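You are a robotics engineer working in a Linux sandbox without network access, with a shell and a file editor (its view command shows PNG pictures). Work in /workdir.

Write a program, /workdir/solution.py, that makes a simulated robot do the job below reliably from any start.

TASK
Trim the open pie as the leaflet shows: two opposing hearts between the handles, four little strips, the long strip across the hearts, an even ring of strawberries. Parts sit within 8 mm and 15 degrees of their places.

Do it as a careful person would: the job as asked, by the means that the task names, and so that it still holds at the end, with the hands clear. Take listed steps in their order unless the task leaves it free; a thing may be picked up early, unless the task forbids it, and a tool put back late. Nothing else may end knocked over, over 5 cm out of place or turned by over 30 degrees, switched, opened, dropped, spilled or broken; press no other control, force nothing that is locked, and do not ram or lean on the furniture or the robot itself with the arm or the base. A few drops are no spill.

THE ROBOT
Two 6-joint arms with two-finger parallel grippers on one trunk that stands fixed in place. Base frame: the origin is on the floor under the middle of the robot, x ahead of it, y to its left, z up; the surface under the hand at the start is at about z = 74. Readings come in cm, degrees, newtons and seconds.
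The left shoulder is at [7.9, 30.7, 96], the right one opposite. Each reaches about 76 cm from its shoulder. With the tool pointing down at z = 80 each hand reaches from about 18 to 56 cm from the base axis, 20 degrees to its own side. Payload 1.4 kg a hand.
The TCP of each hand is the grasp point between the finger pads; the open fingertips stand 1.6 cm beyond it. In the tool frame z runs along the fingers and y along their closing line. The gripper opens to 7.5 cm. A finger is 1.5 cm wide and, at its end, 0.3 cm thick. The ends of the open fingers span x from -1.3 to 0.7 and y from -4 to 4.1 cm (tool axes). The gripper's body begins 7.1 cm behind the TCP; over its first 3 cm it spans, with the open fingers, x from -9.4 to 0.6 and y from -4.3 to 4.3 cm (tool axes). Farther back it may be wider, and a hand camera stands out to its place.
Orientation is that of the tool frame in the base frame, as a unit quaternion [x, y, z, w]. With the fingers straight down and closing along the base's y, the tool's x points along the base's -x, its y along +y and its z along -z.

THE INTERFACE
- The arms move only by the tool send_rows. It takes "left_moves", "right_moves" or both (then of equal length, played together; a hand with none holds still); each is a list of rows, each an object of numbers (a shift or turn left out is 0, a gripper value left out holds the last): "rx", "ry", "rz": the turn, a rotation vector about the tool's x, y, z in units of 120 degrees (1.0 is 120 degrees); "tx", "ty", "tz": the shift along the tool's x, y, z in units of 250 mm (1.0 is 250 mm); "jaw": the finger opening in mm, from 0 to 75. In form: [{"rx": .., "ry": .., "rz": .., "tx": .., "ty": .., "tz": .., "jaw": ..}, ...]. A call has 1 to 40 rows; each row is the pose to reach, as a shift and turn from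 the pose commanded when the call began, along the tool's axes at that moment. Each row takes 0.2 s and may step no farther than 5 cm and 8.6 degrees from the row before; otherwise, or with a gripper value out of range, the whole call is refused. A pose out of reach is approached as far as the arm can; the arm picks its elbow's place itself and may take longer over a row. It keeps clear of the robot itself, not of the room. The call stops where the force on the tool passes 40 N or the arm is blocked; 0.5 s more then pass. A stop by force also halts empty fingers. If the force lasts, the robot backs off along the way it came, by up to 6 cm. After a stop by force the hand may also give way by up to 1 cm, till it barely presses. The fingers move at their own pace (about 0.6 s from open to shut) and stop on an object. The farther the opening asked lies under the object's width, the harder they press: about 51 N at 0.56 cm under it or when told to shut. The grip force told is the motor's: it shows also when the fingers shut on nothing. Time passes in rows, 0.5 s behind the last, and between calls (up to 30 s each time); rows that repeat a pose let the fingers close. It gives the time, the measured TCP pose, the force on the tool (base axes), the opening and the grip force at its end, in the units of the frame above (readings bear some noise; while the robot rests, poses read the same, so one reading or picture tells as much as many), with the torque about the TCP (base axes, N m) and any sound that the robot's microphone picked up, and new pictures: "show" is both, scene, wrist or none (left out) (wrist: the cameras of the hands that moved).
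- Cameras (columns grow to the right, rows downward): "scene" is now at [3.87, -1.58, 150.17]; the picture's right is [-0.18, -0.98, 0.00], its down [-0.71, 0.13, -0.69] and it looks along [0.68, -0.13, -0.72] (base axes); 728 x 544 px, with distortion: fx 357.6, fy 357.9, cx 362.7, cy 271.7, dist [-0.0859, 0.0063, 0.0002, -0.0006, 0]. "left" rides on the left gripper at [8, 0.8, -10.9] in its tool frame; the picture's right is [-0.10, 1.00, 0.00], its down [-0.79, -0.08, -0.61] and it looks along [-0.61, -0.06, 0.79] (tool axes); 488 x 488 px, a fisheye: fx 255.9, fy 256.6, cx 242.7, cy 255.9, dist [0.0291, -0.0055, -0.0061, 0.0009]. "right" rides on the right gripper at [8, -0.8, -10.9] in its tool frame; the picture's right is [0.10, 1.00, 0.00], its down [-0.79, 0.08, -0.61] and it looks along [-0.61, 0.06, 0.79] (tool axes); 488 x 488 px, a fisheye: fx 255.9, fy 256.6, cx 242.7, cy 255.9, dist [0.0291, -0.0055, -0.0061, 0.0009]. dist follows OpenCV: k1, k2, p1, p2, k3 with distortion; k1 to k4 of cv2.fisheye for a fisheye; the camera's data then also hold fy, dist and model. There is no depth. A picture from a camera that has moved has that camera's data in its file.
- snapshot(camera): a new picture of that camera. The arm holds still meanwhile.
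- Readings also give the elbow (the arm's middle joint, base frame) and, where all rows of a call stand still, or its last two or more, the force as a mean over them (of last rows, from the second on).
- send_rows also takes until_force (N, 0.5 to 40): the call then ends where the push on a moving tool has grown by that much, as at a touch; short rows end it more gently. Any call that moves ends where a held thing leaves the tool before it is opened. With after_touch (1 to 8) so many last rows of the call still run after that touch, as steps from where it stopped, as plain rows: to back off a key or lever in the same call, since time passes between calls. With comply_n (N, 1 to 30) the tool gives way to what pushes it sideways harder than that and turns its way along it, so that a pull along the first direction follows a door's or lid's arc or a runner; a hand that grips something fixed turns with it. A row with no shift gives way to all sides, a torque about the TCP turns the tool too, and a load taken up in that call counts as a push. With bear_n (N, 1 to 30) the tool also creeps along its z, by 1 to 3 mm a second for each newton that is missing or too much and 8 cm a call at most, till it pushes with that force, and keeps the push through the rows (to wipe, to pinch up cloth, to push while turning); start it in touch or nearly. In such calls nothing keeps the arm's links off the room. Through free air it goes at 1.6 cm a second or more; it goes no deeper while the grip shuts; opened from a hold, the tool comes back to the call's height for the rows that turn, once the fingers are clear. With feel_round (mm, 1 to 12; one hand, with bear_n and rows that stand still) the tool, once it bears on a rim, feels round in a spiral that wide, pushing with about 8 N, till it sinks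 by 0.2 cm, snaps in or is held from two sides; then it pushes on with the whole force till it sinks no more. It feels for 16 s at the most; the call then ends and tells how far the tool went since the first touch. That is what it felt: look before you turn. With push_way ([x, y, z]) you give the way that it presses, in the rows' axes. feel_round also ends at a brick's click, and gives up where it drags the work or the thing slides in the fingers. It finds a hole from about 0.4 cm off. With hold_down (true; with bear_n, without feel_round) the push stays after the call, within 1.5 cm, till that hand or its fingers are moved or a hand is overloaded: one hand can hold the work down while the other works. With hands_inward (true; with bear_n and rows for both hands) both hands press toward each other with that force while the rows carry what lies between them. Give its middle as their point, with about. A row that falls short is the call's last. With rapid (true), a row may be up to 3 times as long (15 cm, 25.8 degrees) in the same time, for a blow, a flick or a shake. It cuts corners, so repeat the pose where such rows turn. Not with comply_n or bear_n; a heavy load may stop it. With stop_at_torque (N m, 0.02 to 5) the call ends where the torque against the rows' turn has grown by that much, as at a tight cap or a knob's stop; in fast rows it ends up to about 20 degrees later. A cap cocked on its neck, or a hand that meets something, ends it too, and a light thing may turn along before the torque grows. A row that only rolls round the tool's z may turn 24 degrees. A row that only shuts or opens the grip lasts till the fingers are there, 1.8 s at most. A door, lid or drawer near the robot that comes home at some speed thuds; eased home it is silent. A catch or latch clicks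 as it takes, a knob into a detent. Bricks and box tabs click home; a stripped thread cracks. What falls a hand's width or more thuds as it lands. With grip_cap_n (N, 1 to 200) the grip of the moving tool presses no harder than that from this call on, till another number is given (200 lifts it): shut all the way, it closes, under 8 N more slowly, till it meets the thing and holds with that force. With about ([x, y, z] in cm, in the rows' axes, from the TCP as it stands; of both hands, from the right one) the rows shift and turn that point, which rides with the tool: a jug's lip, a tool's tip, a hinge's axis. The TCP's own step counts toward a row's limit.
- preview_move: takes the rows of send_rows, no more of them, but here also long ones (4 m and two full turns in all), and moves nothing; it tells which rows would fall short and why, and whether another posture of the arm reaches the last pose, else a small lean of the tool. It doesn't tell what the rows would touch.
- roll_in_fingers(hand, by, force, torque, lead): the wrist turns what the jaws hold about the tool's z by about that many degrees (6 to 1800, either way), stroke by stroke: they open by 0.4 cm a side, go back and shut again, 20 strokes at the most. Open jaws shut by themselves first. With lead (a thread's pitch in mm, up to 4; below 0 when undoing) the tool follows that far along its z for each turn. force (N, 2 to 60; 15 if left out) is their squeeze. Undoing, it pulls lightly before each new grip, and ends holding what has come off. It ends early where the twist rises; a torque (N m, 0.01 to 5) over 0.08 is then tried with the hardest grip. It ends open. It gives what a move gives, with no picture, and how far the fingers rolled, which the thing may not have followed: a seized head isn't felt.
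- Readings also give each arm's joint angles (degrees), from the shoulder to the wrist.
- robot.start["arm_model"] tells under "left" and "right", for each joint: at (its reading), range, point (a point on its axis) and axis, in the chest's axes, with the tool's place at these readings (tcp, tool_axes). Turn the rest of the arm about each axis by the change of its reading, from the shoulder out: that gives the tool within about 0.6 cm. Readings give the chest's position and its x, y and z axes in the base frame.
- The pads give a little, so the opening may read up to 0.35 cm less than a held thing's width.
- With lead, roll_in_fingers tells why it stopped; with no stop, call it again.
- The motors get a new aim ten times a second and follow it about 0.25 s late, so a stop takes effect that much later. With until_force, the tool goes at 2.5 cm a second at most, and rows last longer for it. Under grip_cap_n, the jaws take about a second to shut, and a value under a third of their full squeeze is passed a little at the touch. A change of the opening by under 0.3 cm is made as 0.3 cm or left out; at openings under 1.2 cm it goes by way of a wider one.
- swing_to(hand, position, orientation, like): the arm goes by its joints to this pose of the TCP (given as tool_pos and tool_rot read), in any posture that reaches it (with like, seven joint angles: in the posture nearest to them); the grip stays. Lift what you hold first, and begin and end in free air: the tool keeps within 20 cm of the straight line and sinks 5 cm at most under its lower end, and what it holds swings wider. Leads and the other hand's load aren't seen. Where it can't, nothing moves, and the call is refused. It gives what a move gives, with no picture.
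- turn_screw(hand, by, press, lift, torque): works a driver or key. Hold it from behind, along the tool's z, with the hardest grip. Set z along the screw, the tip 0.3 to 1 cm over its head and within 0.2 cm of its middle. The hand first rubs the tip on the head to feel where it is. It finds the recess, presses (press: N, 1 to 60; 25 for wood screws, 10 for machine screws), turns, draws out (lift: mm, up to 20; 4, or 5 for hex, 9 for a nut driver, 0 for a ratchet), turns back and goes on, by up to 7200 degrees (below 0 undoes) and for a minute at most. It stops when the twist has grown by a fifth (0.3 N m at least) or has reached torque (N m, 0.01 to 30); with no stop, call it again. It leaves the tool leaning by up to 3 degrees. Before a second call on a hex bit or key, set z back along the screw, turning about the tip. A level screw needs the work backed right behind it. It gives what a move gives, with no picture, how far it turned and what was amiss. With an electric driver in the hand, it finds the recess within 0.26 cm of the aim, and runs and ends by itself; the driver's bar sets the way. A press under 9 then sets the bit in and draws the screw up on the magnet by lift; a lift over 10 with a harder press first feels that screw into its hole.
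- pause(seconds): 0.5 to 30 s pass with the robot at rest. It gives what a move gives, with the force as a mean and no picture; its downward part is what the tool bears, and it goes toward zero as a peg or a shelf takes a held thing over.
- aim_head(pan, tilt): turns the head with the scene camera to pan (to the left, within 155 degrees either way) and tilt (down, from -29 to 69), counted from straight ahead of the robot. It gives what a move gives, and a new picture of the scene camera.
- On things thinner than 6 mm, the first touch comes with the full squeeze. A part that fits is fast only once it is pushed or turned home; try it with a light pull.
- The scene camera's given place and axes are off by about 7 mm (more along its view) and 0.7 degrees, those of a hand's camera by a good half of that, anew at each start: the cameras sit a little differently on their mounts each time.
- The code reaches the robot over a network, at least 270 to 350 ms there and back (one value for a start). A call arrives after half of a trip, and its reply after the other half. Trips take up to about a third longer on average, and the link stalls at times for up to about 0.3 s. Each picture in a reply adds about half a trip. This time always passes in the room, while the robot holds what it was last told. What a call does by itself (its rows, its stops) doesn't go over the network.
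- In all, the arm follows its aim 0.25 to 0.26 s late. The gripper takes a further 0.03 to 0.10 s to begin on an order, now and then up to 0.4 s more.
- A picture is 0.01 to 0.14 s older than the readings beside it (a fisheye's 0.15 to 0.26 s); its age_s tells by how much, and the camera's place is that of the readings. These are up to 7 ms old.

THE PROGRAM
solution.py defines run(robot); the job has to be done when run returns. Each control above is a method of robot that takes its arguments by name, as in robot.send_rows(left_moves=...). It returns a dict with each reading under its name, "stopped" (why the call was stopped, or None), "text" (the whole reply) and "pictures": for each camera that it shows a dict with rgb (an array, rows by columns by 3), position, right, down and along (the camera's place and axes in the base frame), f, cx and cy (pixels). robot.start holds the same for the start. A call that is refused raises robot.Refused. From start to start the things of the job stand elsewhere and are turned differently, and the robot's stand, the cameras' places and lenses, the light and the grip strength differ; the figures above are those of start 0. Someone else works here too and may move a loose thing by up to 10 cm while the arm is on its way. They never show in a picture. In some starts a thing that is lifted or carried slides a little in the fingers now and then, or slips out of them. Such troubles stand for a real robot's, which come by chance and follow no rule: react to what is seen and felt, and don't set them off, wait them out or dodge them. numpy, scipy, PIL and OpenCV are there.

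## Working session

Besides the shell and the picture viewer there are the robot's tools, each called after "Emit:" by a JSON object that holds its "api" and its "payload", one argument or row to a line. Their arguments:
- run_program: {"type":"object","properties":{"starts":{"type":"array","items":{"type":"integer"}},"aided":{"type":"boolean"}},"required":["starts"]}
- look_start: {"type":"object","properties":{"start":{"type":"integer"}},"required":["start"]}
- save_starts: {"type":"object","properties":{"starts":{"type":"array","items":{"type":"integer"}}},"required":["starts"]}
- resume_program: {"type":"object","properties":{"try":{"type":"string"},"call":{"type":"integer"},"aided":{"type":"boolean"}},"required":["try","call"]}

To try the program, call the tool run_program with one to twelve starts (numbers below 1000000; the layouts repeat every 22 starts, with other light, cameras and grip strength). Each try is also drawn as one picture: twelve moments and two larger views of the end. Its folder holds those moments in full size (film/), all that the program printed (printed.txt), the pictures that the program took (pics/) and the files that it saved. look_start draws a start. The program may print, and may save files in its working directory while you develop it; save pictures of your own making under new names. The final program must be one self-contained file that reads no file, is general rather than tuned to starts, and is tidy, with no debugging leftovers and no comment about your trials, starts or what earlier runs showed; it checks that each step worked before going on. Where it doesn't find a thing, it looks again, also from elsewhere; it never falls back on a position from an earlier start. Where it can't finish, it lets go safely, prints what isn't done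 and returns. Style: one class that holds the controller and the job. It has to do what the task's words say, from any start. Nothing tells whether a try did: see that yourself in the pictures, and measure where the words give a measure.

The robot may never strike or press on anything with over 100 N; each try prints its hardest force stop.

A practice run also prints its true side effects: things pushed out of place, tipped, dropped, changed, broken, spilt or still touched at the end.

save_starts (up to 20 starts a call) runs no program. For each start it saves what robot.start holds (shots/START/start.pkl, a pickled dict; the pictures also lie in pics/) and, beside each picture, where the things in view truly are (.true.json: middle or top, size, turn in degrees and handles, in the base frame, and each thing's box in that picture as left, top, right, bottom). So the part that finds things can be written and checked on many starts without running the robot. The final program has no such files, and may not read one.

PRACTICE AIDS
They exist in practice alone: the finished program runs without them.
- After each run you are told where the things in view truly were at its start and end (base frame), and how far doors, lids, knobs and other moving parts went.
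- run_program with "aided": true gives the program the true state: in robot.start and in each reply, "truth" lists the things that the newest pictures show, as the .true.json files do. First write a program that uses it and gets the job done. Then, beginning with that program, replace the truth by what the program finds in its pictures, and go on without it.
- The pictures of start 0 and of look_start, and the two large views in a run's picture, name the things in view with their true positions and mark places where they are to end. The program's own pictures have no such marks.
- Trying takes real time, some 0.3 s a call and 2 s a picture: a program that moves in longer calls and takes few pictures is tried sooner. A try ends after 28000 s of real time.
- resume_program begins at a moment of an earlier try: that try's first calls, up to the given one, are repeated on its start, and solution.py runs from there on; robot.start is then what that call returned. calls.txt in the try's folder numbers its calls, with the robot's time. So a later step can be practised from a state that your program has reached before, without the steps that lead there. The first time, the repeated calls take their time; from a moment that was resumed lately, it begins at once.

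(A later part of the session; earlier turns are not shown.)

```bash
cd /workdir && cat src/p3_move.py src/p4_plan.py
```

```text
    # ---- Moving ----

    def call(self, control, **arguments):
        """Use one of the robot's controls, and keep its readings."""
        before = {hand: self.joints(hand)[0] for hand in HANDS}
        self.reading = getattr(self.robot, control)(**arguments)
        for hand, arm in self.arms.items():
            arm.lean = np.clip(arm.lean + (self.joints(hand)[0] - before[hand]) / BACKLASH, -1, 1)

    def swing(self, hand, q):
        """Go by the robot's own means. After that it is known which pose the next rows count from."""
        pose = shift(arm_base(hand)) @ forward(q)
        self.call("swing_to", hand=hand, position=pose[:3, 3].tolist(),
                  orientation=Rotation.from_matrix(pose[:3, :3]).as_quat().tolist())
        self.arms[hand].command, self.arms[hand].in_step = q, not self.reading["stopped"]

    def with_lead(self, hand, path, push):
        """What to ask of the joints so that they follow a path in spite of their friction and of a push
        that the tool is to exert. Also gives the way in which each joint moves last, if it clearly does."""
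        arm, steps = self.arms[hand], np.diff(path, axis=0)
        ways = np.sign(steps) * (abs(steps) > 0.002) * (np.ptp(path, axis=0) > 0.08)
        ways[0] = ways[1]
        levers = (forward(path[-1] + np.eye(6))[:, :3, 3] - forward(path[-1])[:3, 3]) * np.degrees(0.01)
        middle = arm.sag + levers @ push / STIFFNESS
        lead, last, asked = arm.command - path[0], np.zeros(6), []
        for q, way in zip(path[1:], ways):
            last = np.where(way == 0, last, way)
            wanted = np.where(last == 0, np.clip(lead, middle - arm.lag, middle + arm.lag), middle + last * arm.lag)
            lead = lead + np.clip(wanted - lead, -0.75, 0.75)
            asked.append(q + lead)
        return np.array(asked), last * (last * (path[-1] - path[len(path) // 2]) > 0.1)

    def send(self, paths, jaw=None, look=False, pace=1.0, pushes=None):
        """Lead the arms along paths of joint readings, easing in and out."""
        paths = {hand: np.vstack([self.joints(hand), path]) for hand, path in paths.items()}
        steps = np.array([unrigid(inverse(forward(path[:-1])) @ forward(path[1:])) for path in paths.values()])
        turns = np.array([abs(np.diff(path, axis=0)).max(1) for path in paths.values()])
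        effort = np.max([length(steps[..., :3]) / 2.8, length(steps[..., 3:]) / 5.8, turns / 8.0], (0, 1)) / pace
        run = np.r_[0, np.cumsum(effort + 1e-6)]
        legs = int(run[-1] / 20) + 1
        count = int(run[-1] / legs) + 3
        speed = np.r_[0, 0, np.minimum(np.minimum(np.arange(count), np.arange(count)[::-1]) + 1, 3), 0]
        for leg in range(legs):
            pictured = look and leg == legs - 1
            at = (leg + np.cumsum(np.r_[speed, [0] * pictured]) / speed.sum()) * run[-1] / legs
            moves, asked, ways = {}, {}, {}
            for hand, path in paths.items():
                part = np.transpose([np.interp(at, run, joint) for joint in path.T])
                asked[hand], ways[hand] = self.with_lead(hand, part, pushes[hand] if pushes else np.zeros(3))
                rows = unrigid(inverse(forward(self.arms[hand].command)) @ forward(asked[hand])) / ROW_UNITS
                grip = {} if jaw is None else {"jaw": 10.0 * jaw}
                moves[hand + "_moves"] = [dict(zip(ROW_KEYS, row.tolist()), **grip) for row in rows]
            self.call("send_rows", **moves, show="wrist" if pictured else "none")
            for hand in paths:
                self.note_arrival(hand, asked[hand][-1], ways[hand] * (pushes is None))
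            if self.mishap():
                raise Trouble(self.mishap())
        for hand in paths if look else ():
            self.study(self.make_view(hand, self.reading["pictures"][hand]))

    def mishap(self):
        return self.reading["stopped"] or "out of reach" in self.reading["text"] and "a pose was out of reach"

    def note_arrival(self, hand, asked, way):
        """Keep track of the commanded pose, and learn how far the joints trail it."""
        arm, q = self.arms[hand], self.joints(hand)
        arm.command, arm.parked = asked, False
        if self.mishap():
            arm.command, arm.in_step = q + arm.sag, False
        elif q[2] > 20:
            error = np.clip(asked - q - arm.sag - way * arm.lag, -0.4, 0.4) * (way != 0)
            arm.sag += 0.2 * error
            arm.lag = np.clip(arm.lag + 0.1 * error * way, 0.5 * FRICTION_LAG, 2.5 * FRICTION_LAG)

    def set_jaw(self, hand, opening):
        self.call("send_rows", **{hand + "_moves": [{"jaw": 10.0 * min(opening, 7.5)}] * 2}, show="none")
        self.note_arrival(hand, self.arms[hand].command, np.zeros(6))

    def feels_grip(self, hand, least):
        """Whether the fingers press with this force. Where one reading leaves a doubt, up to three are taken."""
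        forces = [self.reading[hand + "_grip_force"]]
        while len(forces) < 3 and abs(np.mean(forces) - least) < 0.3:
            self.call("pause", seconds=0.5)
            forces.append(self.reading[hand + "_grip_force"])
        return np.mean(forces) > least

    def pinch(self, hand, hold):
        """Take hold of soft food: one shortest step from just beside it, and from a little nearer if that is loose.

        Fingers that are held back from the opening asked press on, so less is asked than the step that they make.
        """
        for attempt in range(4):
            if attempt:
                self.set_jaw(hand, hold.jaw)
            self.set_jaw(hand, max(hold.width - 0.1 - 0.07 * attempt, 1.07 - 0.025 * attempt) + JAW_STEP)
            start = self.jaw(hand)
            rounded_up = start - NARROW > 0.6 * JAW_STEP
            self.set_jaw(hand, max(start - 0.72 * JAW_STEP, NARROW) if rounded_up else start - JAW_STEP + 0.03)
            self.call("pause", seconds=0.5)
            if self.feels_grip(hand, 0.5):
                return True
        return False

    def line(self, hand, pose):
        """The joints' path for a straight move to a pose."""
        start, parts = self.tool_pose(hand), np.linspace(0, 1, 9)[1:, None]
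        path = self.joints_for(hand, start @ rigid(parts * unrigid(inverse(start) @ pose)))
        swivel = path[-1, 0] - self.joints(hand)[0]
        path[:, 0] += parts[:, 0] * BACKLASH * (np.sign(swivel) - self.arms[hand].lean) * (abs(swivel) > 0.08)
        return np.clip(path, JOINT_LOW - 2, JOINT_HIGH + 2)

    def reach(self, hand, pose, **options):
        self.send({hand: self.line(hand, pose)}, pace=0.5, **options)

    def settle(self, hand, pose):
        """Go straight to a pose, and make up for what the joints fall short by."""
        for within in (0.18, 0.2, 0.25, 0.3):
            self.reach(hand, pose)
            miss = self.tool_pose(hand)[:3, 3] - pose[:3, 3]
            if length(miss) < within:
                break
        if length(miss / [0.6, 0.6, 1.0]) > 1:
            raise Trouble("the hand fell short of its aim")

    def come_down(self, hand, target, above):
        """Stop just short of a pose until the hand's camera confirms the aim, then go down to it."""
        for _ in range(3):
            self.reach(hand, backed(target(), above), look=True)
            if length(self.tool_pose(hand)[:2, 3] - backed(target(), above)[:2, 3]) < 0.4:
                break
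        self.settle(hand, target())

    def hover(self, hand, pose, **options):
        self.travel(hand, self.joints_for(hand, backed(pose, HOVER)), look=True, **options)

    def rise(self, hand, **options):
        self.reach(hand, backed(self.tool_pose(hand), HOVER), **options)

    def travel(self, hand, q, **options):
        """Go to other joint readings, in an arc that is high enough to clear what lies between."""
        arm = self.arms[hand]
        if not arm.in_step:
            with contextlib.suppress(self.robot.Refused):
                self.swing(hand, self.joints(hand))
        points = np.vstack(hand_points(max(self.jaw(hand), options.get("jaw", 0.0))))
        if arm.held:
            points = np.vstack([points, apply(arm.held.seat, SHAPES[arm.held.thing.kind])])
        heights, parts = self.heights()[-1], np.linspace(0, 1, 25)[1:, None]
        straight = self.joints(hand) + parts * (np.clip(q, JOINT_LOW, JOINT_HIGH) - self.joints(hand))
        arc = np.minimum(1.5 * np.sin(np.pi * parts), 1) * [0, -1, 0, 0, 0, 0]

        def risk(lift):
            room = clearance(apply(self.tool_pose(hand, straight + lift * arc), points), heights)
            return np.sum(np.maximum(2.0 - room, 0) ** 2) + 0.3 * lift

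        self.send({hand: straight + min((0, 2, 4, 7, 10, 14, 19, 25), key=risk) * arc}, **options)

    def park(self, hands=HANDS):
        for hand in hands:
            arm, q = self.arms[hand], PARKED * [SIDE[hand], 1, 1, 1, 1, 1]
            if self.looks == 0:
                self.swing(hand, q)
            elif not arm.parked:
                self.travel(hand, q)
            arm.parked = True

    def make_way_for(self, hand):
        self.park(other for other in HANDS if other != hand)

    # ---- Looking about ----

    def survey(self, pan, tilt):
        self.park()
        self.call("aim_head", pan=pan, tilt=tilt)
        self.spread[self.head, self.head] += (0.15 * HEAD_SPREAD) ** 2
        view = self.make_view("scene", self.reading["pictures"]["scene"])
        self.study(view)
        return view

    def look_at(self, hand, spot, twist=0.0):
        """Take a close picture of a spot from a safe height."""
        aside, tilt, distance = combinations([0, -20, 20, -45, 45], np.arange(-20, 55, 7), [10, 13, 16, 20, 25, 32, 40])
        heading = bearing(spot - arm_base(hand)) + twist + aside
        tools = shift(spot) @ hand_turn(heading, tilt) @ shift(np.c_[0 * tilt - 1.5, 0 * tilt, -distance])
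        costs = self.awkwardness(hand, tools) + distance / 8 + abs(aside) / 40
        costs[clearance(apply(tools, np.vstack(hand_points(4.0))), np.maximum(self.heights()[-1], CRUST)) < 4] = np.inf
        if np.isfinite(costs.min()):
            self.make_way_for(hand)
            self.travel(hand, self.joints_for(hand, tools[np.argmin(costs)]), jaw=5.0, look=True)

    @staticmethod
    def reaches(spots):
        """How far out each arm has to reach for these spots."""
        return [length((spots - arm_base(hand))[..., :2]) for hand in HANDS]

    def nearer_hand(self, spot):
        return HANDS[np.argmin(self.reaches(spot))]

    def look_closely(self, things, twists=(0.0, 40.0)):
        for thing in [thing for thing in things if thing.origin is not None][:3]:
            for twist in twists:
                self.look_at(self.nearer_hand(self.position(thing)), self.position(thing), twist)

    def missing(self):
        return [thing for thing in (self.pie, *self.parts) if thing.lost]

    def search(self):
        """Seek the lost things: where they were last, then from the head, then all over the table."""
        self.look_closely(self.missing(), twists=[0.0])
        for aim in HEAD_AIMS:
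            if self.missing():
                self.survey(*aim)
        for thing in self.missing():
            thing.sought = True
        self.look_closely(self.missing(), twists=[45.0, -45.0])
        for y, x in zip(*combinations(np.arange(-70.0, 45.0, 22.0), [40.0, 62.0])):
            spot = np.array([x, y, BOARD])
            if self.missing() and self.table[cells(spot)]:
                self.look_at(self.nearer_hand(spot), spot)

    def keep_track(self):
        """Whatever has gone missing may now be in the way, so it is sought at once."""
        if not all(thing.sought for thing in self.missing()):
            self.search()

    def get_bearings(self):
        """Map the table, and let each hand's camera see the things from several sides to learn its errors."""
        self.park()
        self.call("aim_head", pan=HEAD_AIMS[0][0], tilt=HEAD_AIMS[0][1])
        view = self.make_view("scene", self.reading["pictures"]["scene"])
        self.map_table(view)
        self.study(view)
        if self.pie.lost:
            self.search()
        if self.pie.lost:
            raise Trouble("the pie was not found")
        for hand in HANDS:
            spots = [self.position(self.pie) + [0, 0, FILLING - TABLE]]
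            others = [self.position(part) for part in self.resting() if self.nearer_hand(self.position(part)) == hand]
            for twist in (0.0, 45.0, -45.0, 0.0, 30.0):
                self.look_at(hand, spots[-1], twist)
                spots.append(max(others + spots[:1], key=lambda spot: length(spot - np.array(spots)).min()))
        self.map_table(self.survey(*HEAD_AIMS[0]))

    # ---- Planning ----

    def heights(self, without=(), only=None):
        """Maps of how high things stand, each grown by one of the MARGINS."""
        heights = np.where(self.clutter, np.float32(CLUTTER), self.ground) if only is None else 0 * self.ground
        if only is None and self.pie.origin is not None:
            pie = self.pose(self.pie)
            for shape, top in ((HANDLE_SHAPES[0], HANDLE), (HANDLE_SHAPES[1], HANDLE), (SHAPES["pie"], CRUST),
                               (revolved([(0.0, 11.4)], 48), CRUST - 0.4), (revolved([(0.0, 11.0)], 48), FILLING)):
                draw(heights, apply(pie, shape), top)
        parts = [part for part in (self.resting() if only is None else only) if part not in without and not part.lost]
        for points in sorted((apply(self.pose(part), SHAPES[part.kind]) for part in parts), key=lambda p: p[:, Z].max()):
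            draw(heights, points, points[:, Z].max())
        return [cv2.dilate(heights, disc(margin / CELL)) for margin in MARGINS]

    def awkwardness(self, hand, tools):
        """A cost for each tool pose, from the joints' nearness to their ends; infinite if out of reach."""
        q = self.joints_for(hand, tools)
        room = np.minimum(q - JOINT_LOW, JOINT_HIGH - q)
        room[..., 2] = np.minimum(room[..., 2], q[..., 2] + self.arm_errors(hand, self.state)[1][2] - STRAIGHTEST - 0.1)
        tilt = np.degrees(np.arccos(np.clip(-tools[..., Z, Z], -1, 1)))
        costs = 1.5 * np.sum(np.maximum(1 - room / JOINT_COMFORT, 0) ** 2, -1) + (tilt / 45) ** 2 + (q[..., 5] / 180) ** 2
        platform = length(np.maximum(apply(tools, HAND_CORNERS)[..., ::2] - PLATFORM_EDGE, 0)).min(-1) - PLATFORM_ROOM
        return np.where(np.minimum(room.min(-1), platform) > 0, costs + np.maximum(1 - platform / 3, 0), np.inf)

    def pose_costs(self, hand, tools, jaw, maps):
        """How hard it is for the hand to come down to each of these poses; infinite where it can't."""
        costs = self.awkwardness(hand, tools)
        able = np.isfinite(costs)
        if able.any():
            ends, body = (apply(tools[able], points) for points in hand_points(jaw))
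            blocked = (clearance(ends, maps[0]) < -0.1) | (clearance(body, maps[2]) < 0.25)
            tight = (0.7 * (clearance(ends, maps[1]) < -0.1) + 0.2 * (clearance(ends, maps[2]) < -0.1)
                     + np.maximum(1.5 - clearance(body, maps[2]), 0))
            above = np.minimum(self.awkwardness(hand, backed(tools[able], HOVER)),
                               self.awkwardness(hand, backed(tools[able], HOVER / 2)) + 2.0)
            costs[able] = np.where(blocked, np.inf, np.maximum(costs[able], above) + tight)
        return costs

    def hold_costs(self, hand, holds, poses, maps):
        """The cost of each hold for each of a thing's poses."""
        return np.array([hold.cost + self.pose_costs(hand, poses @ hold.tool, hold.jaw, maps) for hold in holds])

    def free_spots(self, thing, lean):
        """Poses in which a thing could be put down for a while: by spot, by turn, and all those alike."""
        taken = self.heights(without=[thing])[0] > BOARD + 0.1
        edges = cv2.morphologyEx(self.ground, cv2.MORPH_GRADIENT, disc(1)) > 0
        room = CELL * ndimage.distance_transform_edt(self.table & ~taken & ~self.reserved)
        level = CELL * ndimage.distance_transform_edt(~edges)
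        size = length(SHAPES[thing.kind][:, :2]).max()
        spots = np.c_[tuple(combinations(np.arange(31.0, 62.0, 3.5), np.arange(-58.0, 45.0, 3.5)))]
        spots = spots[(room[cells(spots)] > size + 2.8) & (level[cells(spots)] > size + 1.0)]
        spots = spots[np.argsort(length(spots - self.position(thing)[:2]))][::len(spots) // 60 + 1]
        yaws = np.arange(0, 360 if lean else SYMMETRY[thing.kind], 15.0)
        poses = np.array([resting_pose(thing.kind, spot, self.ground[cells(spot)], yaws, lean) for spot in spots])
        poses = poses.reshape(-1, 4, 4)
        return poses[:, None] if lean else alike(thing.kind, poses)

    def plan(self, thing, goals, relay=False, holds=None):
        """The best move that brings a thing to one of the goals or, with relay, to a spot on the way there."""
        lying = self.is_lying(thing)
        holds, maps = holds or holds_for(thing.kind, lying), self.heights(without=[thing])
        starts, ends = alike(thing.kind, self.pose(thing)), goals[None]
        take = {hand: self.hold_costs(hand, holds, starts, maps) for hand in HANDS}
        if not goals.size or not np.isfinite(list(take.values())).any():
            return None
        if relay:
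            ends = self.free_spots(thing, LYING_TILT * lying)
        put = {hand: np.full((len(holds),) + ends.shape[:2], np.inf) for hand in HANDS}
        onward = np.full(len(ends), np.inf if relay else 0.0)
        for hand in HANDS if ends.size else ():
            finish = self.hold_costs(hand, holds, goals, maps).min(1) if relay else np.full(len(holds), np.inf)
            useful = np.flatnonzero(np.isfinite(np.minimum(take[hand].min(1), finish)))
            if len(useful):
                put[hand][useful] = self.hold_costs(hand, [holds[k] for k in useful], ends, maps)
            onward = np.minimum(onward, (put[hand].min(2) + finish[:, None]).min(0) + RELAY_COST)
        outlying = np.min(self.reaches(ends[..., :3, 3]), 0) - 46.0
        carry = 0.015 * length(ends[..., :3, 3] - self.position(thing)) + 0.06 * np.maximum(outlying, 0)
        variety = min(thing.setbacks, 3) * np.random.default_rng(thing.setbacks).random(len(holds))
        best = None
        for hand in HANDS if ends.size else ():
            costs = (take[hand].min(1) + variety)[:, None, None] + put[hand] + onward[:, None] + carry
            k, end, like = np.unravel_index(np.argmin(costs), costs.shape)
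            if np.isfinite(costs[k, end, like]) and (best is None or costs[k, end, like] + thing.setbacks < best.cost):
                best = Record(thing=thing, hand=hand, hold=holds[k], start=starts[np.argmin(take[hand][k])],
                              goal=ends[end, like], cost=costs[k, end, like] + thing.setbacks)
        return best

    def best_move(self, things, goals_of):
        """The easiest move that brings one of the things to its goals, or nearer to them."""
        moves = [self.plan(thing, goals_of(thing)) for thing in things]
        cheapest = min((move.cost for move in moves if move), default=np.inf)
        for thing in sorted(things, key=lambda thing: thing.setbacks) if cheapest > RELAY_COST + 2 else ():
            moves.append(self.plan(thing, goals_of(thing), relay=True))
            if moves[-1]:
                break
        return min(filter(None, moves), key=lambda move: move.cost, default=None)

    def plan_stroke(self, berry):
        """The best way to draw a far berry nearer, with the side of the shut fingers laid on its top."""
        spot, points = self.position(berry), apply(self.pose(berry), SHAPES["berry"])
        hand, top = self.nearer_hand(spot), points[points[:, Z] > points[:, Z].max() - 0.05].mean(0)
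        aside, tilt, side, beyond, stroke = combinations(np.arange(-30, 31, 5), [66, 69, 72], [-1, 1],
                                                         [0.7, 1.2, 2.0], [2.5, 5.0])
        heading, maps = bearing(spot - arm_base(hand)) + aside, self.heights(without=[berry])
        tools = (shift(top) @ hand_turn(heading, tilt, 90.0 * side)
                 @ shift(np.c_[0 * side + 0.1, side * (0.3 + 0.26 * beyond), beyond - 1.6]))
        ways = shift(-stroke[:, None] * turn(Z, heading)[:, :3, X])
        costs = np.maximum(*(self.pose_costs(hand, poses, 0.0, maps) for poses in (tools, ways @ tools)))
        costs[clearance(apply(ways, points), maps[0]) < -0.3] = np.inf
        costs += abs(aside) / 20 - beyond - stroke / 2
        best = np.argmin(costs)
        if np.isfinite(costs[best]):
            return Record(thing=berry, hand=hand, hold=None, tool=shift(-spot) @ tools[best], way=ways[best])
        return None

    def move_aside(self, things):
        """The easiest move that takes one of the things to a free spot; for a berry any hold will do."""
        for thing in sorted(things, key=lambda thing: (thing.setbacks, self.position(thing)[X])):
            spots = self.free_spots(thing, LYING_TILT * self.is_lying(thing)).reshape(-1, 4, 4)
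            move = self.plan(thing, spots)
            if move is None and thing.kind == "berry":
                holds = rough_holds(self.is_lying(thing))
                costs = self.hold_costs(self.nearer_hand(self.position(thing)), holds,
                                        alike("berry", self.pose(thing)), self.heights(without=[thing]))
                move = self.plan(thing, spots, holds=[holds[k] for k in np.argsort(costs.min(1))[:20]])
            if move:
                return move
        return None
```

```bash
cd /workdir && cat src/p2_see.py
```

```text
class PieTrimmer:
    def __init__(self, robot):
        self.robot, self.reading = robot, robot.start
        self.state, self.spread = np.zeros(0), np.zeros((0, 0))
        self.head = self.allot(HEAD_SPREAD)
        self.arms = {hand: self.new_arm(hand) for hand in HANDS}
        self.pie = self.new_thing("pie")
        self.parts = [self.new_thing(kind) for kind, *_ in DESIGN]
        self.tint, self.looks = {}, 0
        self.ground = np.full(MAP_SHAPE, TABLE, np.float32)
        self.table, self.clutter = np.ones(MAP_SHAPE, bool), np.zeros(MAP_SHAPE, bool)
        self.reserved = np.zeros(MAP_SHAPE, bool)

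    # ---- What is known: the filter's state ----

    def allot(self, spread):
        slots = np.arange(len(spread)) + len(self.state)
        self.state = np.r_[self.state, np.zeros(len(spread))]
        self.spread = np.pad(self.spread, (0, len(spread)))
        self.spread[slots, slots] = np.square(spread)
        return slots

    def new_arm(self, hand):
        q = self.joints(hand)
        mount = inverse(shift(arm_base(hand)) @ forward(q)) @ self.told_pose(self.reading["pictures"][hand])
        arm = Record(slots=self.allot(ARM_SPREAD), mount=mount, last_look=q, lean=0.0, command=q, in_step=False,
                     lag=FRICTION_LAG.copy(), sag=np.zeros(6), parked=False, held=None)
        self.state[arm.slots[SLACK]] = BACKLASH
        return arm

    def new_thing(self, kind):
        return Record(kind=kind, slots=self.allot(np.zeros(6)), origin=None, hand=None, seen=-1, lost=True,
                      sought=False, place=None, setbacks=0, doubts=0)

    def joints(self, hand):
        angles, side = self.reading[hand + "_joint angles"], SIDE[hand]
        return np.array([-side * angles[0], angles[1], angles[3] - ELBOW_KINK, angles[4] + ELBOW_KINK,
                         -side * (angles[5] - 90), -side * angles[6]])

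    def jaw(self, hand):
        return self.reading[hand + "_gripper_width"]

    def arm_errors(self, hand, state):
        """Where the arm's base truly is, and by how much its joints truly differ from their readings."""
        arm = self.arms[hand]
        errors = state[..., arm.slots]
        offset = errors[..., OFFSET] + errors[..., LOCAL]
        offset[..., 0] -= errors[..., SLACK] * arm.lean
        return shift(arm_base(hand)) @ rigid(errors[..., STAND]), offset

    def tool_pose(self, hand, q=None, state=None):
        base, offset = self.arm_errors(hand, self.state if state is None else state)
        return base @ forward((self.joints(hand) if q is None else q) + offset)

    def joints_for(self, hand, pose):
        base, offset = self.arm_errors(hand, self.state)
        return backward(inverse(base) @ pose) - offset

    @staticmethod
    def told_pose(picture):
        pose = shift(picture["position"])
        left, _, right = np.linalg.svd(np.transpose([picture[axis] for axis in ("right", "down", "along")]))
        pose[:3, :3] = left @ right
        return pose

    def camera_pose(self, view, state=None):
        state = self.state if state is None else state
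        if view.camera == "scene":
            return self.told_pose(view.lens) @ rigid(state[..., self.head])
        arm = self.arms[view.camera]
        return self.tool_pose(view.camera, state=state) @ arm.mount @ rigid(state[..., arm.slots[MOUNT]])

    def local_pose(self, thing, state=None):
        """A thing's pose in the room, or in the hand that holds it."""
        if thing.kind == "fingers":
            return thing.origin
        error = rigid((self.state if state is None else state)[..., thing.slots])
        pose = error @ thing.origin
        pose[..., :3, 3] = error[..., :3, 3] + thing.origin[:3, 3]
        return pose

    def pose(self, thing, state=None):
        pose = self.local_pose(thing, state)
        return self.tool_pose(thing.hand, state=state) @ pose if thing.hand else pose

    def position(self, thing):
        return self.pose(thing)[:3, 3]

    def suppose(self, thing, pose, spread, hand=None):
        """Forget where the thing was, and take it to be about here."""
        thing.origin, thing.hand = pose, hand
        self.state[thing.slots] = self.spread[thing.slots] = self.spread[:, thing.slots] = 0
        self.spread[thing.slots, thing.slots] = np.square(spread)

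    def suppose_resting(self, thing, spot, yaw, lying=False, spread=(1.5, 30.0)):
        floor, doubt = self.floor_under(thing, spot)
        pose = resting_pose(thing.kind, spot, floor, yaw, LYING_TILT * lying)
        rock = 0.02 if thing is self.pie else 0.3 + 10 * doubt
        spin = 0.0 if thing.kind == "berry" and not lying else spread[1]
        self.suppose(thing, pose, [spread[0], spread[0], doubt, rock, rock, spin])

    def floor_under(self, thing, spot):
        """The height of what a thing at this spot rests on, and how sure that is."""
        if thing is self.pie:
            return TABLE, 0.02
        if self.on_pie(spot):
            under = [other for other in self.resting() if other is not thing and other.kind == "heart"
                     and thing.kind == "long strip" and length(self.position(other)[:2] - spot[:2]) < 5]
            return FILLING + PASTRY_THICKNESS * bool(under), 0.08
        around = self.ground[cells(spot[:2] + circle(1.5, 8))]
        if np.ptp(around) == 0:
            return float(around[0]), 0.04
        return (TABLE + BOARD) / 2, 0.4

    def on_pie(self, spot):
        return self.pie.origin is not None and length(spot[:2] - self.position(self.pie)[:2]) < 12.0

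    def resting(self):
        return [part for part in self.parts if part.origin is not None and not part.hand]

    def is_lying(self, thing):
        return thing.kind == "berry" and self.pose(thing)[Z, Z] < 0.8

    def yaw(self, thing, pose=None):
        pose = self.pose(thing) if pose is None else pose
        return bearing(pose[:3, Z] if thing.kind == "berry" and pose[Z, Z] < 0.8 else pose[:3, X])

    # ---- Seeing ----

    def make_view(self, camera, picture):
        """Turn a picture into colour fields, and mark what the hand itself hides."""
        view = Record(camera=camera, lens=picture)
        image = cv2.GaussianBlur(np.asarray(picture["rgb"], np.float32), (0, 0), 0.8)
        view.hidden = np.ones(image.shape[:2], np.uint8)
        view.hidden[4:-4, 4:-4] = 0
        if camera != "scene":
            rows, columns = np.indices(view.hidden.shape)
            view.hidden[np.hypot(columns - picture["cx"], rows - picture["cy"]) > 1.08 * picture["f"]] = 1
        if camera not in self.tint:
            pixels = self.pixels(view, np.c_[(*combinations(np.arange(28, 76), np.arange(-70, 40)),
                                              np.full(48 * 110, TABLE))])
            colours = sample(image, pixels)[:, 0]
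            grey = colours[(colours.min(1) > 50) & (np.ptp(colours, axis=1) < 0.22 * colours.max(1))]
            self.tint[camera] = np.median(grey / grey.mean(1, keepdims=True), 0) if len(grey) else np.ones(3)
        view.image = image / self.tint[camera].astype(np.float32)
        red, green, blue = np.moveaxis(view.image, -1, 0)
        redness = (red - green) / (red + green + 8)
        cream = np.clip(((green - blue) / (green + blue + 30) - 0.2 * np.maximum(redness, 0)) / 0.085, 0, 1)
        ripe = 1.15 * np.log(np.maximum(red - green, 17) + 10) + 2.35 * np.maximum((red - blue) / (red + blue + 8), 0.45)
        view.fields = {"ripe": cv2.morphologyEx(ripe - 4.85, cv2.MORPH_CLOSE, disc(2)), "red": np.clip(redness / 0.45, 0, 1), "cream": cream,
                       "pale": np.clip((0.38 - redness) / 0.3, 0, 1), "filling": np.clip((redness - 0.12) / 0.4, 0, 1),
                       "blue": np.clip((blue - red) / (blue + red + 20) / 0.065, 0, 1),
                       "dark": -np.log(red + 12) / 0.7, "bright": np.log(red + 12) / 0.3}
        return view

    def pixels(self, view, points):
        return project(view.lens, apply(inverse(self.camera_pose(view)), points))

    def hide_hand(self, view):
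        jaw, tool = self.jaw(view.camera), self.tool_pose(view.camera)
        for solid in (*fingers(FINGER_END, jaw), *fingers(FINGER_ROOT, jaw), PALM, MOTOR):
            fill_hull(view.hidden, self.pixels(view, apply(tool, solid)), 1, rim=3)

    def silhouettes(self, view, things, rim):
        mask = np.zeros_like(view.hidden)
        into_camera = inverse(self.camera_pose(view))
        for thing in things:
            points = apply(into_camera @ self.pose(thing), SHAPES[thing.kind])
            if unit(points.mean(0))[Z] > 0.1:
                fill_hull(mask, project(view.lens, points), 1, rim)
        return mask

    def crust_mask(self, view):
        mask, pie = self.silhouettes(view, [self.pie], 1), self.pose(self.pie)
        filling = filling_outline((inverse(pie) @ self.camera_pose(view))[:3, 3])[0] * [0.97, 0.97, 1]
        fill_hull(mask, self.pixels(view, apply(pie, filling)), 0)
        return mask

    def edges_of(self, view, thing, eye):
        """The outlines of a thing that can be followed: points, normals, colour fields and model error."""
        if thing.kind == "pie":
            return [(*filling_outline(eye), ["filling"], 0.08), (*handles_outline(eye), ["blue"], 0.06)]
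        if thing.kind == "fingers":
            pairs = [outline(finger, eye, 70) for finger in fingers(FINGER_END, self.jaw(view.camera))]
            return [(points[points[:, Z] > -0.5], normals[points[:, Z] > -0.5], ["dark"], 0.03)
                    for points, normals in pairs]
        points, normals = outline(self.arms[thing.hand].held.shape if thing.hand else SHAPES[thing.kind], eye, 40)
        real = (thing.kind != "heart") | (abs(points[:, X]) > 0.9) | (points[:, Y] < 0)
        if thing.kind == "berry":
            return [(points, normals, *((["ripe"], 0.12) if self.is_on_pie(thing) else (["red", "ripe"], 0.035)))]
        return [(points[real], normals[real], ["pale", "cream"], 0.035)]

    def fit(self, view, thing):
        """Pull a thing's outline onto the edges in a view. Gives the filter's update and how well it fits."""
        camera_slots = self.head if view.camera == "scene" else self.arms[view.camera].slots
        slots = thing.slots if thing.hand and thing.kind != "fingers" else np.r_[camera_slots, thing.slots]
        prior = self.spread[np.ix_(slots, slots)]
        nudges = np.zeros((len(slots) + 1, len(self.state)))
        nudges[np.arange(len(slots)) + 1, slots] = 1e-3
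        others = [other for other in self.parts if other is not thing and not other.lost]
        covered = self.silhouettes(view, others, 2) | view.hidden
        if thing.kind in PINCHES and not self.pie.lost:
            covered |= self.crust_mask(view)
        behind_pie = covered | self.silhouettes(view, [self.pie] * (thing is not self.pie and not self.pie.lost), 2)
        change, reach, focal = np.zeros(len(slots)), None, view.lens["f"]
        result = Record(shown=0.0, misfit=1.0, surprise=0.0, gain=None)
        for rounds_left in range(12, 0, -1):
            states = self.state + nudges
            states[:, slots] += change
            poses = self.pose(thing, states)
            relative = inverse(self.camera_pose(view, states)) @ poses
            if unit(relative[0, :3, 3])[Z] < 0.2:
                return result
            found, total, shown = [], 0, 0
            for points, normals, fields, error in self.edges_of(view, thing, inverse(relative[0])[:3, 3]):
                if not len(points):
                    continue
                seen_at = apply(relative, points)
                normals = normals @ relative[0, :3, :3].T
                pixels = project(view.lens, seen_at[0])
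                across = unit(project(view.lens, seen_at[0] + 0.01 * normals) - pixels)
                scale = focal / length(seen_at[0])
                slope = 1e3 * np.einsum("nkj,kj->kn", seen_at[1:] - seen_at[0], normals) * scale[:, None]
                if reach is None:
                    reach = np.clip(2 + 2.5 * np.sqrt(np.sum(slope @ prior * slope, 1).mean()), 4, 70)
                offset, good = find_edges([view.fields[name] for name in fields], pixels, across, reach)
                low = apply(poses[0], points)[:, Z] < FILLING - 0.5
                free = [np.where(low, sample(behind_pie, at, 1)[:, 0], sample(covered, at, 1)[:, 0]) == 0
                        for at in (pixels, pixels + offset[:, None] * across)]
                total, shown = total + len(points), shown + free[0].sum()
                miss = np.sum(rays(view.lens, pixels + offset[:, None] * across) * normals, 1) * focal
                found.append(np.c_[miss, np.hypot(0.3, error * scale), slope][good & free[0] & free[1]])
            found = np.vstack(found)
            result.shown = shown / total
            if len(found) < 8:
                return Record(shown=result.shown, misfit=1.0, surprise=0.0, gain=None)
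            miss, noise, slope = found[:, 0], found[:, 1], found[:, 2:]
            weight = 1 / (1 + (miss / np.maximum(reach / 2, 2 * noise)) ** 2) ** 2 / noise ** 2
            weight *= min(1.0, (30 if thing is self.pie else 12) / shown)
            weights = np.diag(weight) - np.outer(weight, weight) / (weight.sum() + 4.0)
            information = slope.T @ weights @ slope
            solver = np.linalg.inv(np.eye(len(slots)) + information @ prior)
            gain = solver @ slope.T @ weights @ (miss + slope @ change)
            step, change = slope @ (prior @ gain - change), prior @ gain
            if reach <= 3 and (abs(step).max() < 0.3 or rounds_left == 1):
                break
            reach = max(3.0, min(0.65 * reach, 3.0 * 1.6 ** (rounds_left - 3)))
        miss = miss - step
        miss -= np.clip(np.median(miss), -1, 1)
        result.misfit = (np.minimum((miss / (3 * noise)) ** 2, 1).sum() + shown - len(miss)) / shown
        result.surprise, result.slots = gain @ prior @ gain, slots
        result.gain, result.shrink = gain, solver @ information
        return result

    def accept(self, thing, fit):
        link = self.spread[:, fit.slots]
        self.state += link @ fit.gain
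        self.spread -= link @ fit.shrink @ link.T
        self.spread = (self.spread + self.spread.T) / 2
        thing.seen, thing.lost, thing.sought, thing.doubts = self.looks, False, False, 0

    def try_guess(self, view, thing, guess):
        self.suppose_resting(thing, *guess, spread=(2.0, 12.0) if thing is self.pie else (0.6, 25.0))
        return self.fit(view, thing)

    def best_guess(self, view, thing, spot):
        """The resting pose (spot, yaw, lying) near a spot in which a thing fits a view best, and its misfit."""
        if thing.kind == "berry":
            in_ring = self.on_pie(spot) and any(length(self.goals(index)[0, :2, 3] - spot[:2]) < 0.9 for index in RING)
            guesses = [(spot, 0.0, False)] + [(spot, yaw, True) for yaw in range(0, 360, 45) if not in_ring]
        else:
            count = {"heart": 10, "little strip": 5, "long strip": 12, "pie": 12}[thing.kind]
            guesses = [(spot, yaw, False) for yaw in np.arange(count) * SYMMETRY[thing.kind] / count]
        before, scores = (self.state.copy(), self.spread.copy(), thing.origin), []
        for guess in guesses:
            fit = self.try_guess(view, thing, guess)
            scores.append(fit.misfit + 0.04 * guess[2] + (fit.shown < 0.45))
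        self.state, self.spread, thing.origin = before
        return Record(guess=guesses[np.argmin(scores)], misfit=min(scores))

    def adopt(self, view, thing, guess):
        before = None if thing.origin is None else self.pose(thing)
        fit = self.try_guess(view, thing, guess)
        if fit.gain is not None:
            self.accept(thing, fit)
        if thing is self.pie and before is not None:
            self.take_along(before)

    def take_along(self, before):
        """The pie has moved from this pose, and with it all that lies on it."""
        after = min(alike("pie", self.pose(self.pie)), key=lambda pose: -pose[:3, X] @ before[:3, X])
        self.pie.origin = self.pie.origin @ inverse(self.pose(self.pie)) @ after
        for part in self.resting():
            if length(self.position(part)[:2] - before[:2, 3]) < 12.0:
                self.suppose(part, after @ inverse(before) @ self.pose(part), [0.3, 0.3, 0.08, 1.0, 1.0, 2.0])

    def follow(self, view, thing):
        """Check a thing at the place where it is believed to be. A part on the pie is given one more chance."""
        fit = self.fit(view, thing)
        good = fit.shown > 0.3 and fit.misfit < 0.45 and fit.surprise < 25
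        eye = self.camera_pose(view)[:3, 3]
        distance = length(self.position(thing) - eye)
        near = distance < 36 and (eye[Z] - FILLING > 0.42 * distance or not self.is_on_pie(thing))
        gone = fit.shown > 0.6 and (near or view.camera == "scene") and (fit.misfit > 0.6 or fit.surprise > 25)
        settled = thing is not self.pie and self.is_on_pie(thing) and not thing.lost
        thing.doubts += gone
        vague = not good or thing.kind == "berry" and fit.misfit > 0.12
        if near and thing is not self.pie and fit.shown > 0.6 and (thing.doubts > 1 if settled else vague):
            best = self.best_guess(view, thing, self.position(thing))
            if best.misfit < (0.6 * fit.misfit if good else 0.3) and not self.is_taken(thing, best.guess[0]):
                return self.adopt(view, thing, best.guess)
        if good:
            self.accept(thing, fit)
        elif gone and thing.doubts > settled:
            thing.lost = True

    def follow_held(self, view, hand):
        """See how the thing sits in the fingers; it may have slid."""
        held = self.arms[hand].held
        for spread, misfit in ((SEATED, 0.25), (SLID, 0.3)):
            self.suppose(held.thing, held.seat, spread, hand)
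            fit = self.fit(view, held.thing)
            if fit.misfit < misfit and fit.surprise < 12:
                self.accept(held.thing, fit)
                held.seat = self.local_pose(held.thing) if spread is SLID else held.seat
                return
        self.suppose(held.thing, held.seat, SEATED, hand)

    def is_taken(self, thing, spot):
        return any(other is not thing and other.kind == thing.kind and not other.lost
                   and length(self.position(other)[:2] - spot[:2]) < 1.5 for other in self.resting())

    def candidates(self, view, kind):
        """Spots where a patch of the kind's colour and size shows that no known thing accounts for."""
        known = [thing for thing in self.parts if not thing.lost and kind != "pie"]
        mask = view.fields["red" if kind in ("berry", "pie") else "cream"] > 0.55
        if kind == "berry" and not self.pie.lost:
            filling = mask & (self.silhouettes(view, [self.pie], 2) > 0)
            fallen = any(part.lost and part.origin is not None and part.kind == kind for part in self.parts)
            level = np.median(view.fields["ripe"][filling]) + 0.6 if fallen and filling.any() else np.inf
            mask &= ~filling | (view.fields["ripe"] > level)
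        mask &= (view.hidden == 0) & (self.silhouettes(view, known, 2) == 0)
        mask = cv2.morphologyEx(mask.astype(np.uint8), cv2.MORPH_OPEN, disc(1))
        mask = cv2.morphologyEx(mask, cv2.MORPH_CLOSE, disc(1))
        count, labels, stats, middles = cv2.connectedComponentsWithStats(mask)
        least, most = {"heart": (7, 26), "little strip": (2, 9), "long strip": (6, 22),
                       "berry": (2.5, 24), "pie": (100, 480)}[kind]
        camera, spots = self.camera_pose(view), []
        for label in np.flatnonzero(stats[1:, cv2.CC_STAT_AREA] > 15) + 1:
            pixels = middles[label][None]
            if kind == "berry":
                depth = ndimage.gaussian_filter(ndimage.distance_transform_edt(labels == label), 1.0)
                tops = (depth == ndimage.maximum_filter(depth, 5)) & (depth > 0.7 * depth.max())
                pixels = np.argwhere(tops)[:4, ::-1]
            for ray in rays(view.lens, pixels) @ camera[:3, :3].T:
                if ray[Z] > -0.2:
                    continue
                upper, lower = (camera[:3, 3] + ray * (height - camera[Z, 3]) / ray[Z]
                                for height in (FILLING + 0.4, BOARD + (0.9 if kind == "berry" else 0.4)))
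                spot = upper if kind == "pie" or self.on_pie(upper) else lower
                area = stats[label, cv2.CC_STAT_AREA] * (length(spot - camera[:3, 3]) / view.lens["f"]) ** 2
                by_table = self.table[cells(spot[:2] + circle(8.0))].any() and not self.clutter[cells(spot)]
                if least < area < most and by_table and min(self.reaches(spot)) < 81:
                    spots.append(spot)
        return spots

    def discover(self, view, kind):
        """Give the lost things of a kind the unexplained patches that fit best."""
        lost = [thing for thing in (self.pie, *self.parts) if thing.kind == kind and thing.lost and not thing.hand]
        finds = [self.best_guess(view, lost[0], spot) for spot in (self.candidates(view, kind) if lost else [])]
        for find in sorted(finds, key=lambda find: find.misfit):
            spot = find.guess[0]
            lost.sort(key=lambda thing: 15 if thing.origin is None else length(self.position(thing) - spot))
            if lost and find.misfit < 0.35 and not self.is_taken(lost[0], spot):
                self.adopt(view, lost.pop(0), find.guess)

    def study(self, view):
        """Bring everything that is known up to date with a view."""
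        self.looks += 1
        if view.camera != "scene":
            arm, q = self.arms[view.camera], self.joints(view.camera)
            kept, slots = 0.93 * np.exp(-length(q - arm.last_look) / 50), arm.slots[LOCAL]
            arm.last_look = q
            self.state[slots] *= kept
            self.spread[slots] *= kept
            self.spread[:, slots] *= kept
            self.spread[slots, slots] += (1 - kept ** 2) * LOCAL_SPREAD ** 2
            if not arm.held:
                tips = Record(kind="fingers", slots=np.zeros(0, int), origin=np.eye(4), hand=view.camera)
                fit = self.fit(view, tips)
                if fit.misfit < 0.4:
                    self.accept(tips, fit)
            self.hide_hand(view)
            if arm.held:
                self.follow_held(view, view.camera)
        # The crust's crimps repeat, and the handles that settle the pie's turn show best from the head.
        if self.pie.origin is not None and not (self.pie.lost and view.camera == "scene"):
            self.follow(view, self.pie)
        if view.camera == "scene" or self.pie.sought:
            self.discover(view, "pie")
        middle = self.camera_pose(view)[:3, 3]
        for thing in sorted(self.resting(), key=lambda part: length(self.position(part) - middle)):
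            self.follow(view, thing)
        for kind in ("long strip", "heart", "little strip", "berry"):
            self.discover(view, kind)

    def map_table(self, view):
        """Map the table's top, the two boards on it, and whatever else stands there."""
        rows, columns = np.indices(MAP_SHAPE).reshape(2, -1)
        points = np.c_[np.c_[rows, columns] * CELL + MAP_CORNER, np.full(len(rows), BOARD)]
        pixels = self.pixels(view, points).reshape(MAP_SHAPE + (2,))
        image = np.log(cv2.GaussianBlur(view.image, (0, 0), 1.2) + 10)
        rough = np.hypot(cv2.Sobel(image, -1, 1, 0), cv2.Sobel(image, -1, 0, 1)).max(2) / 8
        plain = (rough < 0.022) & (np.ptp(image, axis=2) < 0.17) & (view.hidden == 0)
        bare = patches_of(sample(plain.astype(np.uint8), pixels), 1.5)
        brightness, (rows, columns) = sample(image[..., 1], pixels), np.nonzero(bare[0])
        accounted = np.any([patch for patch in bare if np.median(brightness[patch] - brightness[bare[0]].mean()) > -0.45
                            and rows.mean() <= np.nonzero(patch)[0].mean()
                            and columns.min() - 10 / CELL < np.nonzero(patch)[1].mean() < columns.max() + 10 / CELL],
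                           0).astype(np.uint8)
        table, filling = np.zeros_like(accounted), patches_of(sample(view.fields["red"], pixels) > 0.6, 3.0)[0]
        fill_hull(table, np.argwhere(accounted)[:, ::-1], 1)
        fill_hull(accounted, np.argwhere(filling)[:, ::-1], 1, rim=int(6 / CELL))
        self.table, self.ground[:] = table > 0, TABLE
        for field in (image.min(2) / 0.2, view.fields["red"] / 0.4):
            corners = find_board(sample(field, pixels))
            fill_hull(self.ground, corners, BOARD)
            fill_hull(accounted, corners, 1, rim=int(3 / CELL))
        unknown = (self.table & (accounted == 0)).astype(np.uint8)
        self.clutter = cv2.morphologyEx(unknown, cv2.MORPH_OPEN, disc(5.5 / CELL)) > 0
```

View /workdir/start0/pics/000_scene.png

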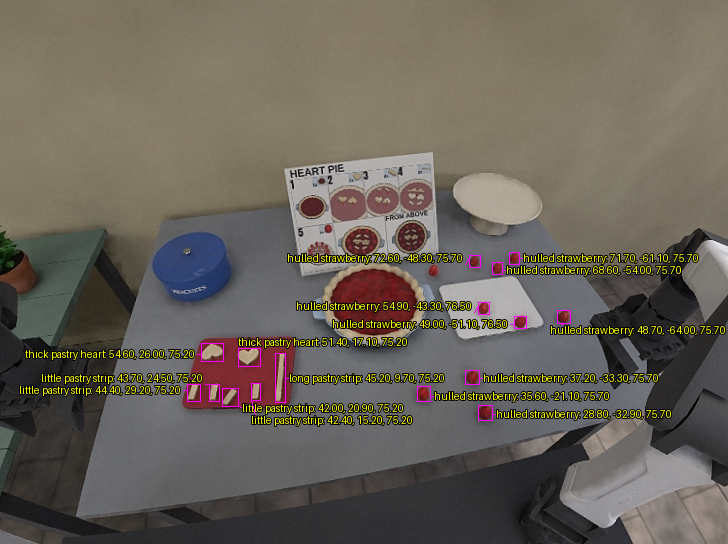

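```bash
cd /workdir && cat dev/devlog.py | head -150; cat dev/build.py; cat dev/lg.sh
```

```text
import pickle, time, traceback, os
LIMIT, SEARCHES = 2200, 8
np.set_printoptions(precision=2, suppress=True, linewidth=200)
NAME = {'thick pastry heart': 'heart', 'little pastry strip': 'little strip', 'long pastry strip': 'long strip', 'hulled strawberry': 'berry', 'open strawberry pie': 'pie'}


def plain(x):
    if isinstance(x, Record):
        return {'__rec__': id(x), **{k: plain(v) for k, v in x.__dict__.items()}}
    if isinstance(x, dict):
        return {k: plain(v) for k, v in x.items()}
    if isinstance(x, list):
        return [plain(v) for v in x]
    return x


class Dev(PieTrimmer):
    n = 0
    stage = ''
    maps = None

    def say(self, *a):
        print('%3d %5.1f' % (self.n, self.reading['t']), *a, flush=True)

    def name(self, t):
        return 'pie' if t is self.pie else '%s%d' % (t.kind.replace(' ', '_'), self.parts.index(t))

    def call(self, control, **a):
        self.n += 1
        if self.reading['t'] > LIMIT:
            raise TimeoutError('dev time limit')
        super().call(control, **a)
        self.calls = getattr(self, 'calls', [])
        self.calls.append(dict(n=self.n, control=control, stage=self.stage, cmd={h: self.arms[h].command.copy() for h in HANDS}, hands=[h for h in HANDS if h + '_moves' in a],
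                               r={k: v for k, v in self.reading.items() if k != 'pictures'}))
        if self.reading['stopped']:
            self.say('STOPPED', self.reading['stopped'])

    def dump(self, name):
        d = {k: v for k, v in self.__dict__.items() if k not in ('robot', 'calls', 'ground', 'table', 'clutter', 'reserved', 'maps')}
        d['reading'] = dict(self.reading, pictures={c: {k: v for k, v in p.items() if k != 'rgb'} for c, p in self.reading['pictures'].items()})
        d['maps'] = [cv2.imencode('.png', m.astype(np.uint8))[1] for m in (self.ground > 74.1, self.table, self.clutter, self.reserved)]
        pickle.dump(plain(d), open(name, 'wb'))

    def study(self, view):
        self.dump('s%03d_%s.pkl' % (self.n, view.camera))
        before = [t.lost for t in (self.pie, *self.parts)]
        cam = self.camera_pose(view)
        t0 = time.process_time()
        super().study(view)
        now = self.camera_pose(view)
        ch = [('-' if t.lost else '+') + self.name(t) for t, b in zip((self.pie, *self.parts), before) if t.lost != b]
        held = view.camera != 'scene' and self.arms[view.camera].held
        self.say('   look', view.camera, self.stage, '%.1fs' % (time.process_time() - t0), 'cam', unrigid(inverse(cam) @ now), 'seen', sum(t.seen == self.looks for t in self.parts), 'pie' * (self.pie.seen == self.looks), *ch,
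                 *(('held', held.thing.seen == self.looks, self.state[held.thing.slots]) if held else ()))

    def truth_of(self, t):
        T = [x for x in self.reading.get('truth') or [] if NAME.get(x['name']) == t.kind]
        if T:
            x = min(T, key=lambda x: length(self.position(t)[:2] - x['centre'][:2]))
            return 'true %s yaw %s tilt %s' % (x['centre'], x['yaw'], x['tilt'])
        return ''

    def reach(self, hand, pose, **o):
        super().reach(hand, pose, **o)
        if VERBOSE:
            self.say('      reach err', self.tool_pose(hand)[:3, 3] - pose[:3, 3], unrigid(inverse(pose) @ self.tool_pose(hand))[3:], 'F', self.reading[hand + '_ft_force'])

    def settle(self, hand, pose):
        super().settle(hand, pose)
        self.say('     settled', self.tool_pose(hand)[:3, 3] - pose[:3, 3])

    def set_jaw(self, hand, *a):
        super().set_jaw(hand, *a)
        self.grips = getattr(self, 'grips', []) + ['%d/%d' % (self.jaw(hand) * 100 + .5, self.reading[hand + '_grip_force'] * 10 + .5)]

    def feels_grip(self, hand, least):
        ok = super().feels_grip(hand, least)
        self.grips = getattr(self, 'grips', []) + ['(%d/%d)' % (self.jaw(hand) * 100 + .5, self.reading[hand + '_grip_force'] * 10 + .5)]
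        return ok

    def pinch(self, hand, hold, *a):
        self.grips = []
        ok = super().pinch(hand, hold, *a)
        self.say('     grip', ok, 'w%.2f' % hold.width, *self.grips)
        return ok

    def let_go(self, hand, **o):
        self.say('     letgo', self.jaw(hand), self.reading[hand + '_grip_force'])
        super().let_go(hand, **o)

    def pick(self, m):
        tool = m.start @ m.hold.tool
        tilt = lambda p: np.degrees(np.arccos(-p[2, 2]))
        self.say('PICK', self.name(m.thing), m.hand, 'cost %.1f' % m.cost, 'at', m.start[:3, 3], 'lying' * int(m.start[2, 2] < .8), 'to', m.goal[:3, 3], 'tilt %.0f/%.0f' % (tilt(tool), tilt(m.goal @ m.hold.tool)), 'slant %.2f' % tool[2, 1], 'w %.2f' % m.hold.width, 'jaw %.1f' % m.hold.jaw, 'q', self.joints_for(m.hand, tool).round())
        self.stage = 'pick'
        super().pick(m)

    def draw_nearer(self, m):
        self.say('RAKE', self.name(m.thing), self.position(m.thing), 'r %.1f' % min(self.reaches(self.position(m.thing))), 'lying' * int(self.is_lying(m.thing)), m.way[:3, 3])
        self.stage = 'rake'
        super().draw_nearer(m)
        self.say('RAKED', self.position(m.thing), 'r %.1f' % min(self.reaches(self.position(m.thing))), 'lying' * int(self.is_lying(m.thing)))

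    def put(self, hand, goal):
        t = self.arms[hand].held.thing
        self.stage = 'put'
        super().put(hand, goal)
        i = min((i for i, d in enumerate(DESIGN) if d[0] == t.kind), key=lambda i: self.miss(t, i)[0])
        self.say('PUT', self.name(t), 'seen' if t.seen == self.looks else 'LOST' if t.lost else 'UNSEEN', self.position(t), 'yaw %.0f' % self.yaw(t), 'lying' * int(self.is_lying(t)), 'off', self.position(t) - goal[:3, 3], 'miss %d %.2f %.0f' % (i, *self.miss(t, i)) if self.is_on_pie(t) else '', self.truth_of(t))
        self.stage = ''

    def slide_pie(self, d):
        self.say('SLIDE', d, self.position(self.pie), self.yaw(self.pie))
        self.stage = 'slide'
        super().slide_pie(d)
        self.stage = ''
        self.say('SLID', self.position(self.pie), self.yaw(self.pie), self.pie.lost, self.truth_of(self.pie))

    def survey(self, *a):
        view = super().survey(*a)
        self.say('SURVEYED', *((self.position(self.pie), '%.1f' % self.yaw(self.pie), self.pie.lost, self.truth_of(self.pie)) if self.pie.origin is not None else ()))
        return view

    def send(self, paths, **o):
        super().send(paths, **o)
        if o.get('pushes'):
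            self.say('      loaded', *[(self.tool_pose(h)[:3, 3], (self.arms[h].command - self.joints(h)).round(1), o['pushes'][h].round(1)) for h in paths])

    def search(self):
        self.say('SEARCH', *[self.name(t) for t in self.missing()])
        self.searches = getattr(self, 'searches', 0) + 1
        if self.searches > SEARCHES:
            raise TimeoutError('dev search limit')
        super().search()

    def world(self):
        for t in (self.pie, *self.parts):
            self.say('  ', self.name(t), 'LOST' * t.lost, *((self.position(t), 'yaw %.0f' % self.yaw(t), 'lying' * int(self.is_lying(t)), t.place, '%.2f %.0f' % self.miss(t, t.place) if t.place is not None else '') if t.origin is not None else ()))

    def get_bearings(self):
        super().get_bearings()
        self.world()
        self.dump('world.pkl')
        if STOP == 'bearings':
            raise Trouble('stop')

    def fetch_pie(self):
import sys,glob
core=''.join(open(f).read() for f in sorted(glob.glob('/workdir/src/p?_*.py')))
mode=sys.argv[1] if len(sys.argv)>1 else 'dev'
if mode!='final':
    core+='\nVERBOSE, STOP = %r, %r\n'%('v' in sys.argv[2:],mode)+open('/workdir/dev/devlog.py').read()
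if mode.startswith('x'):
    core+=open('/workdir/dev/%s.py'%mode).read()
compile(core,'solution.py','exec')
open('/workdir/solution.py','w').write(core); print(mode,len(core.splitlines()),'lines')
#!/bin/bash
# lg.sh RUN [pattern] : short log
f=$(ls -d /workdir/runs/*$1 | tail -1)/log.txt
grep -E "${2:-PICK|PUT|RAKE|Trouble|SEARCH|SLID| grip |Not done|The pie}" $f | sed 's/array//g; s/  */ /g; s/\[ /[/g; s/ \]/]/g; s/; the commanded pose is now the measured one//' | cut -c1-${3:-170}
```

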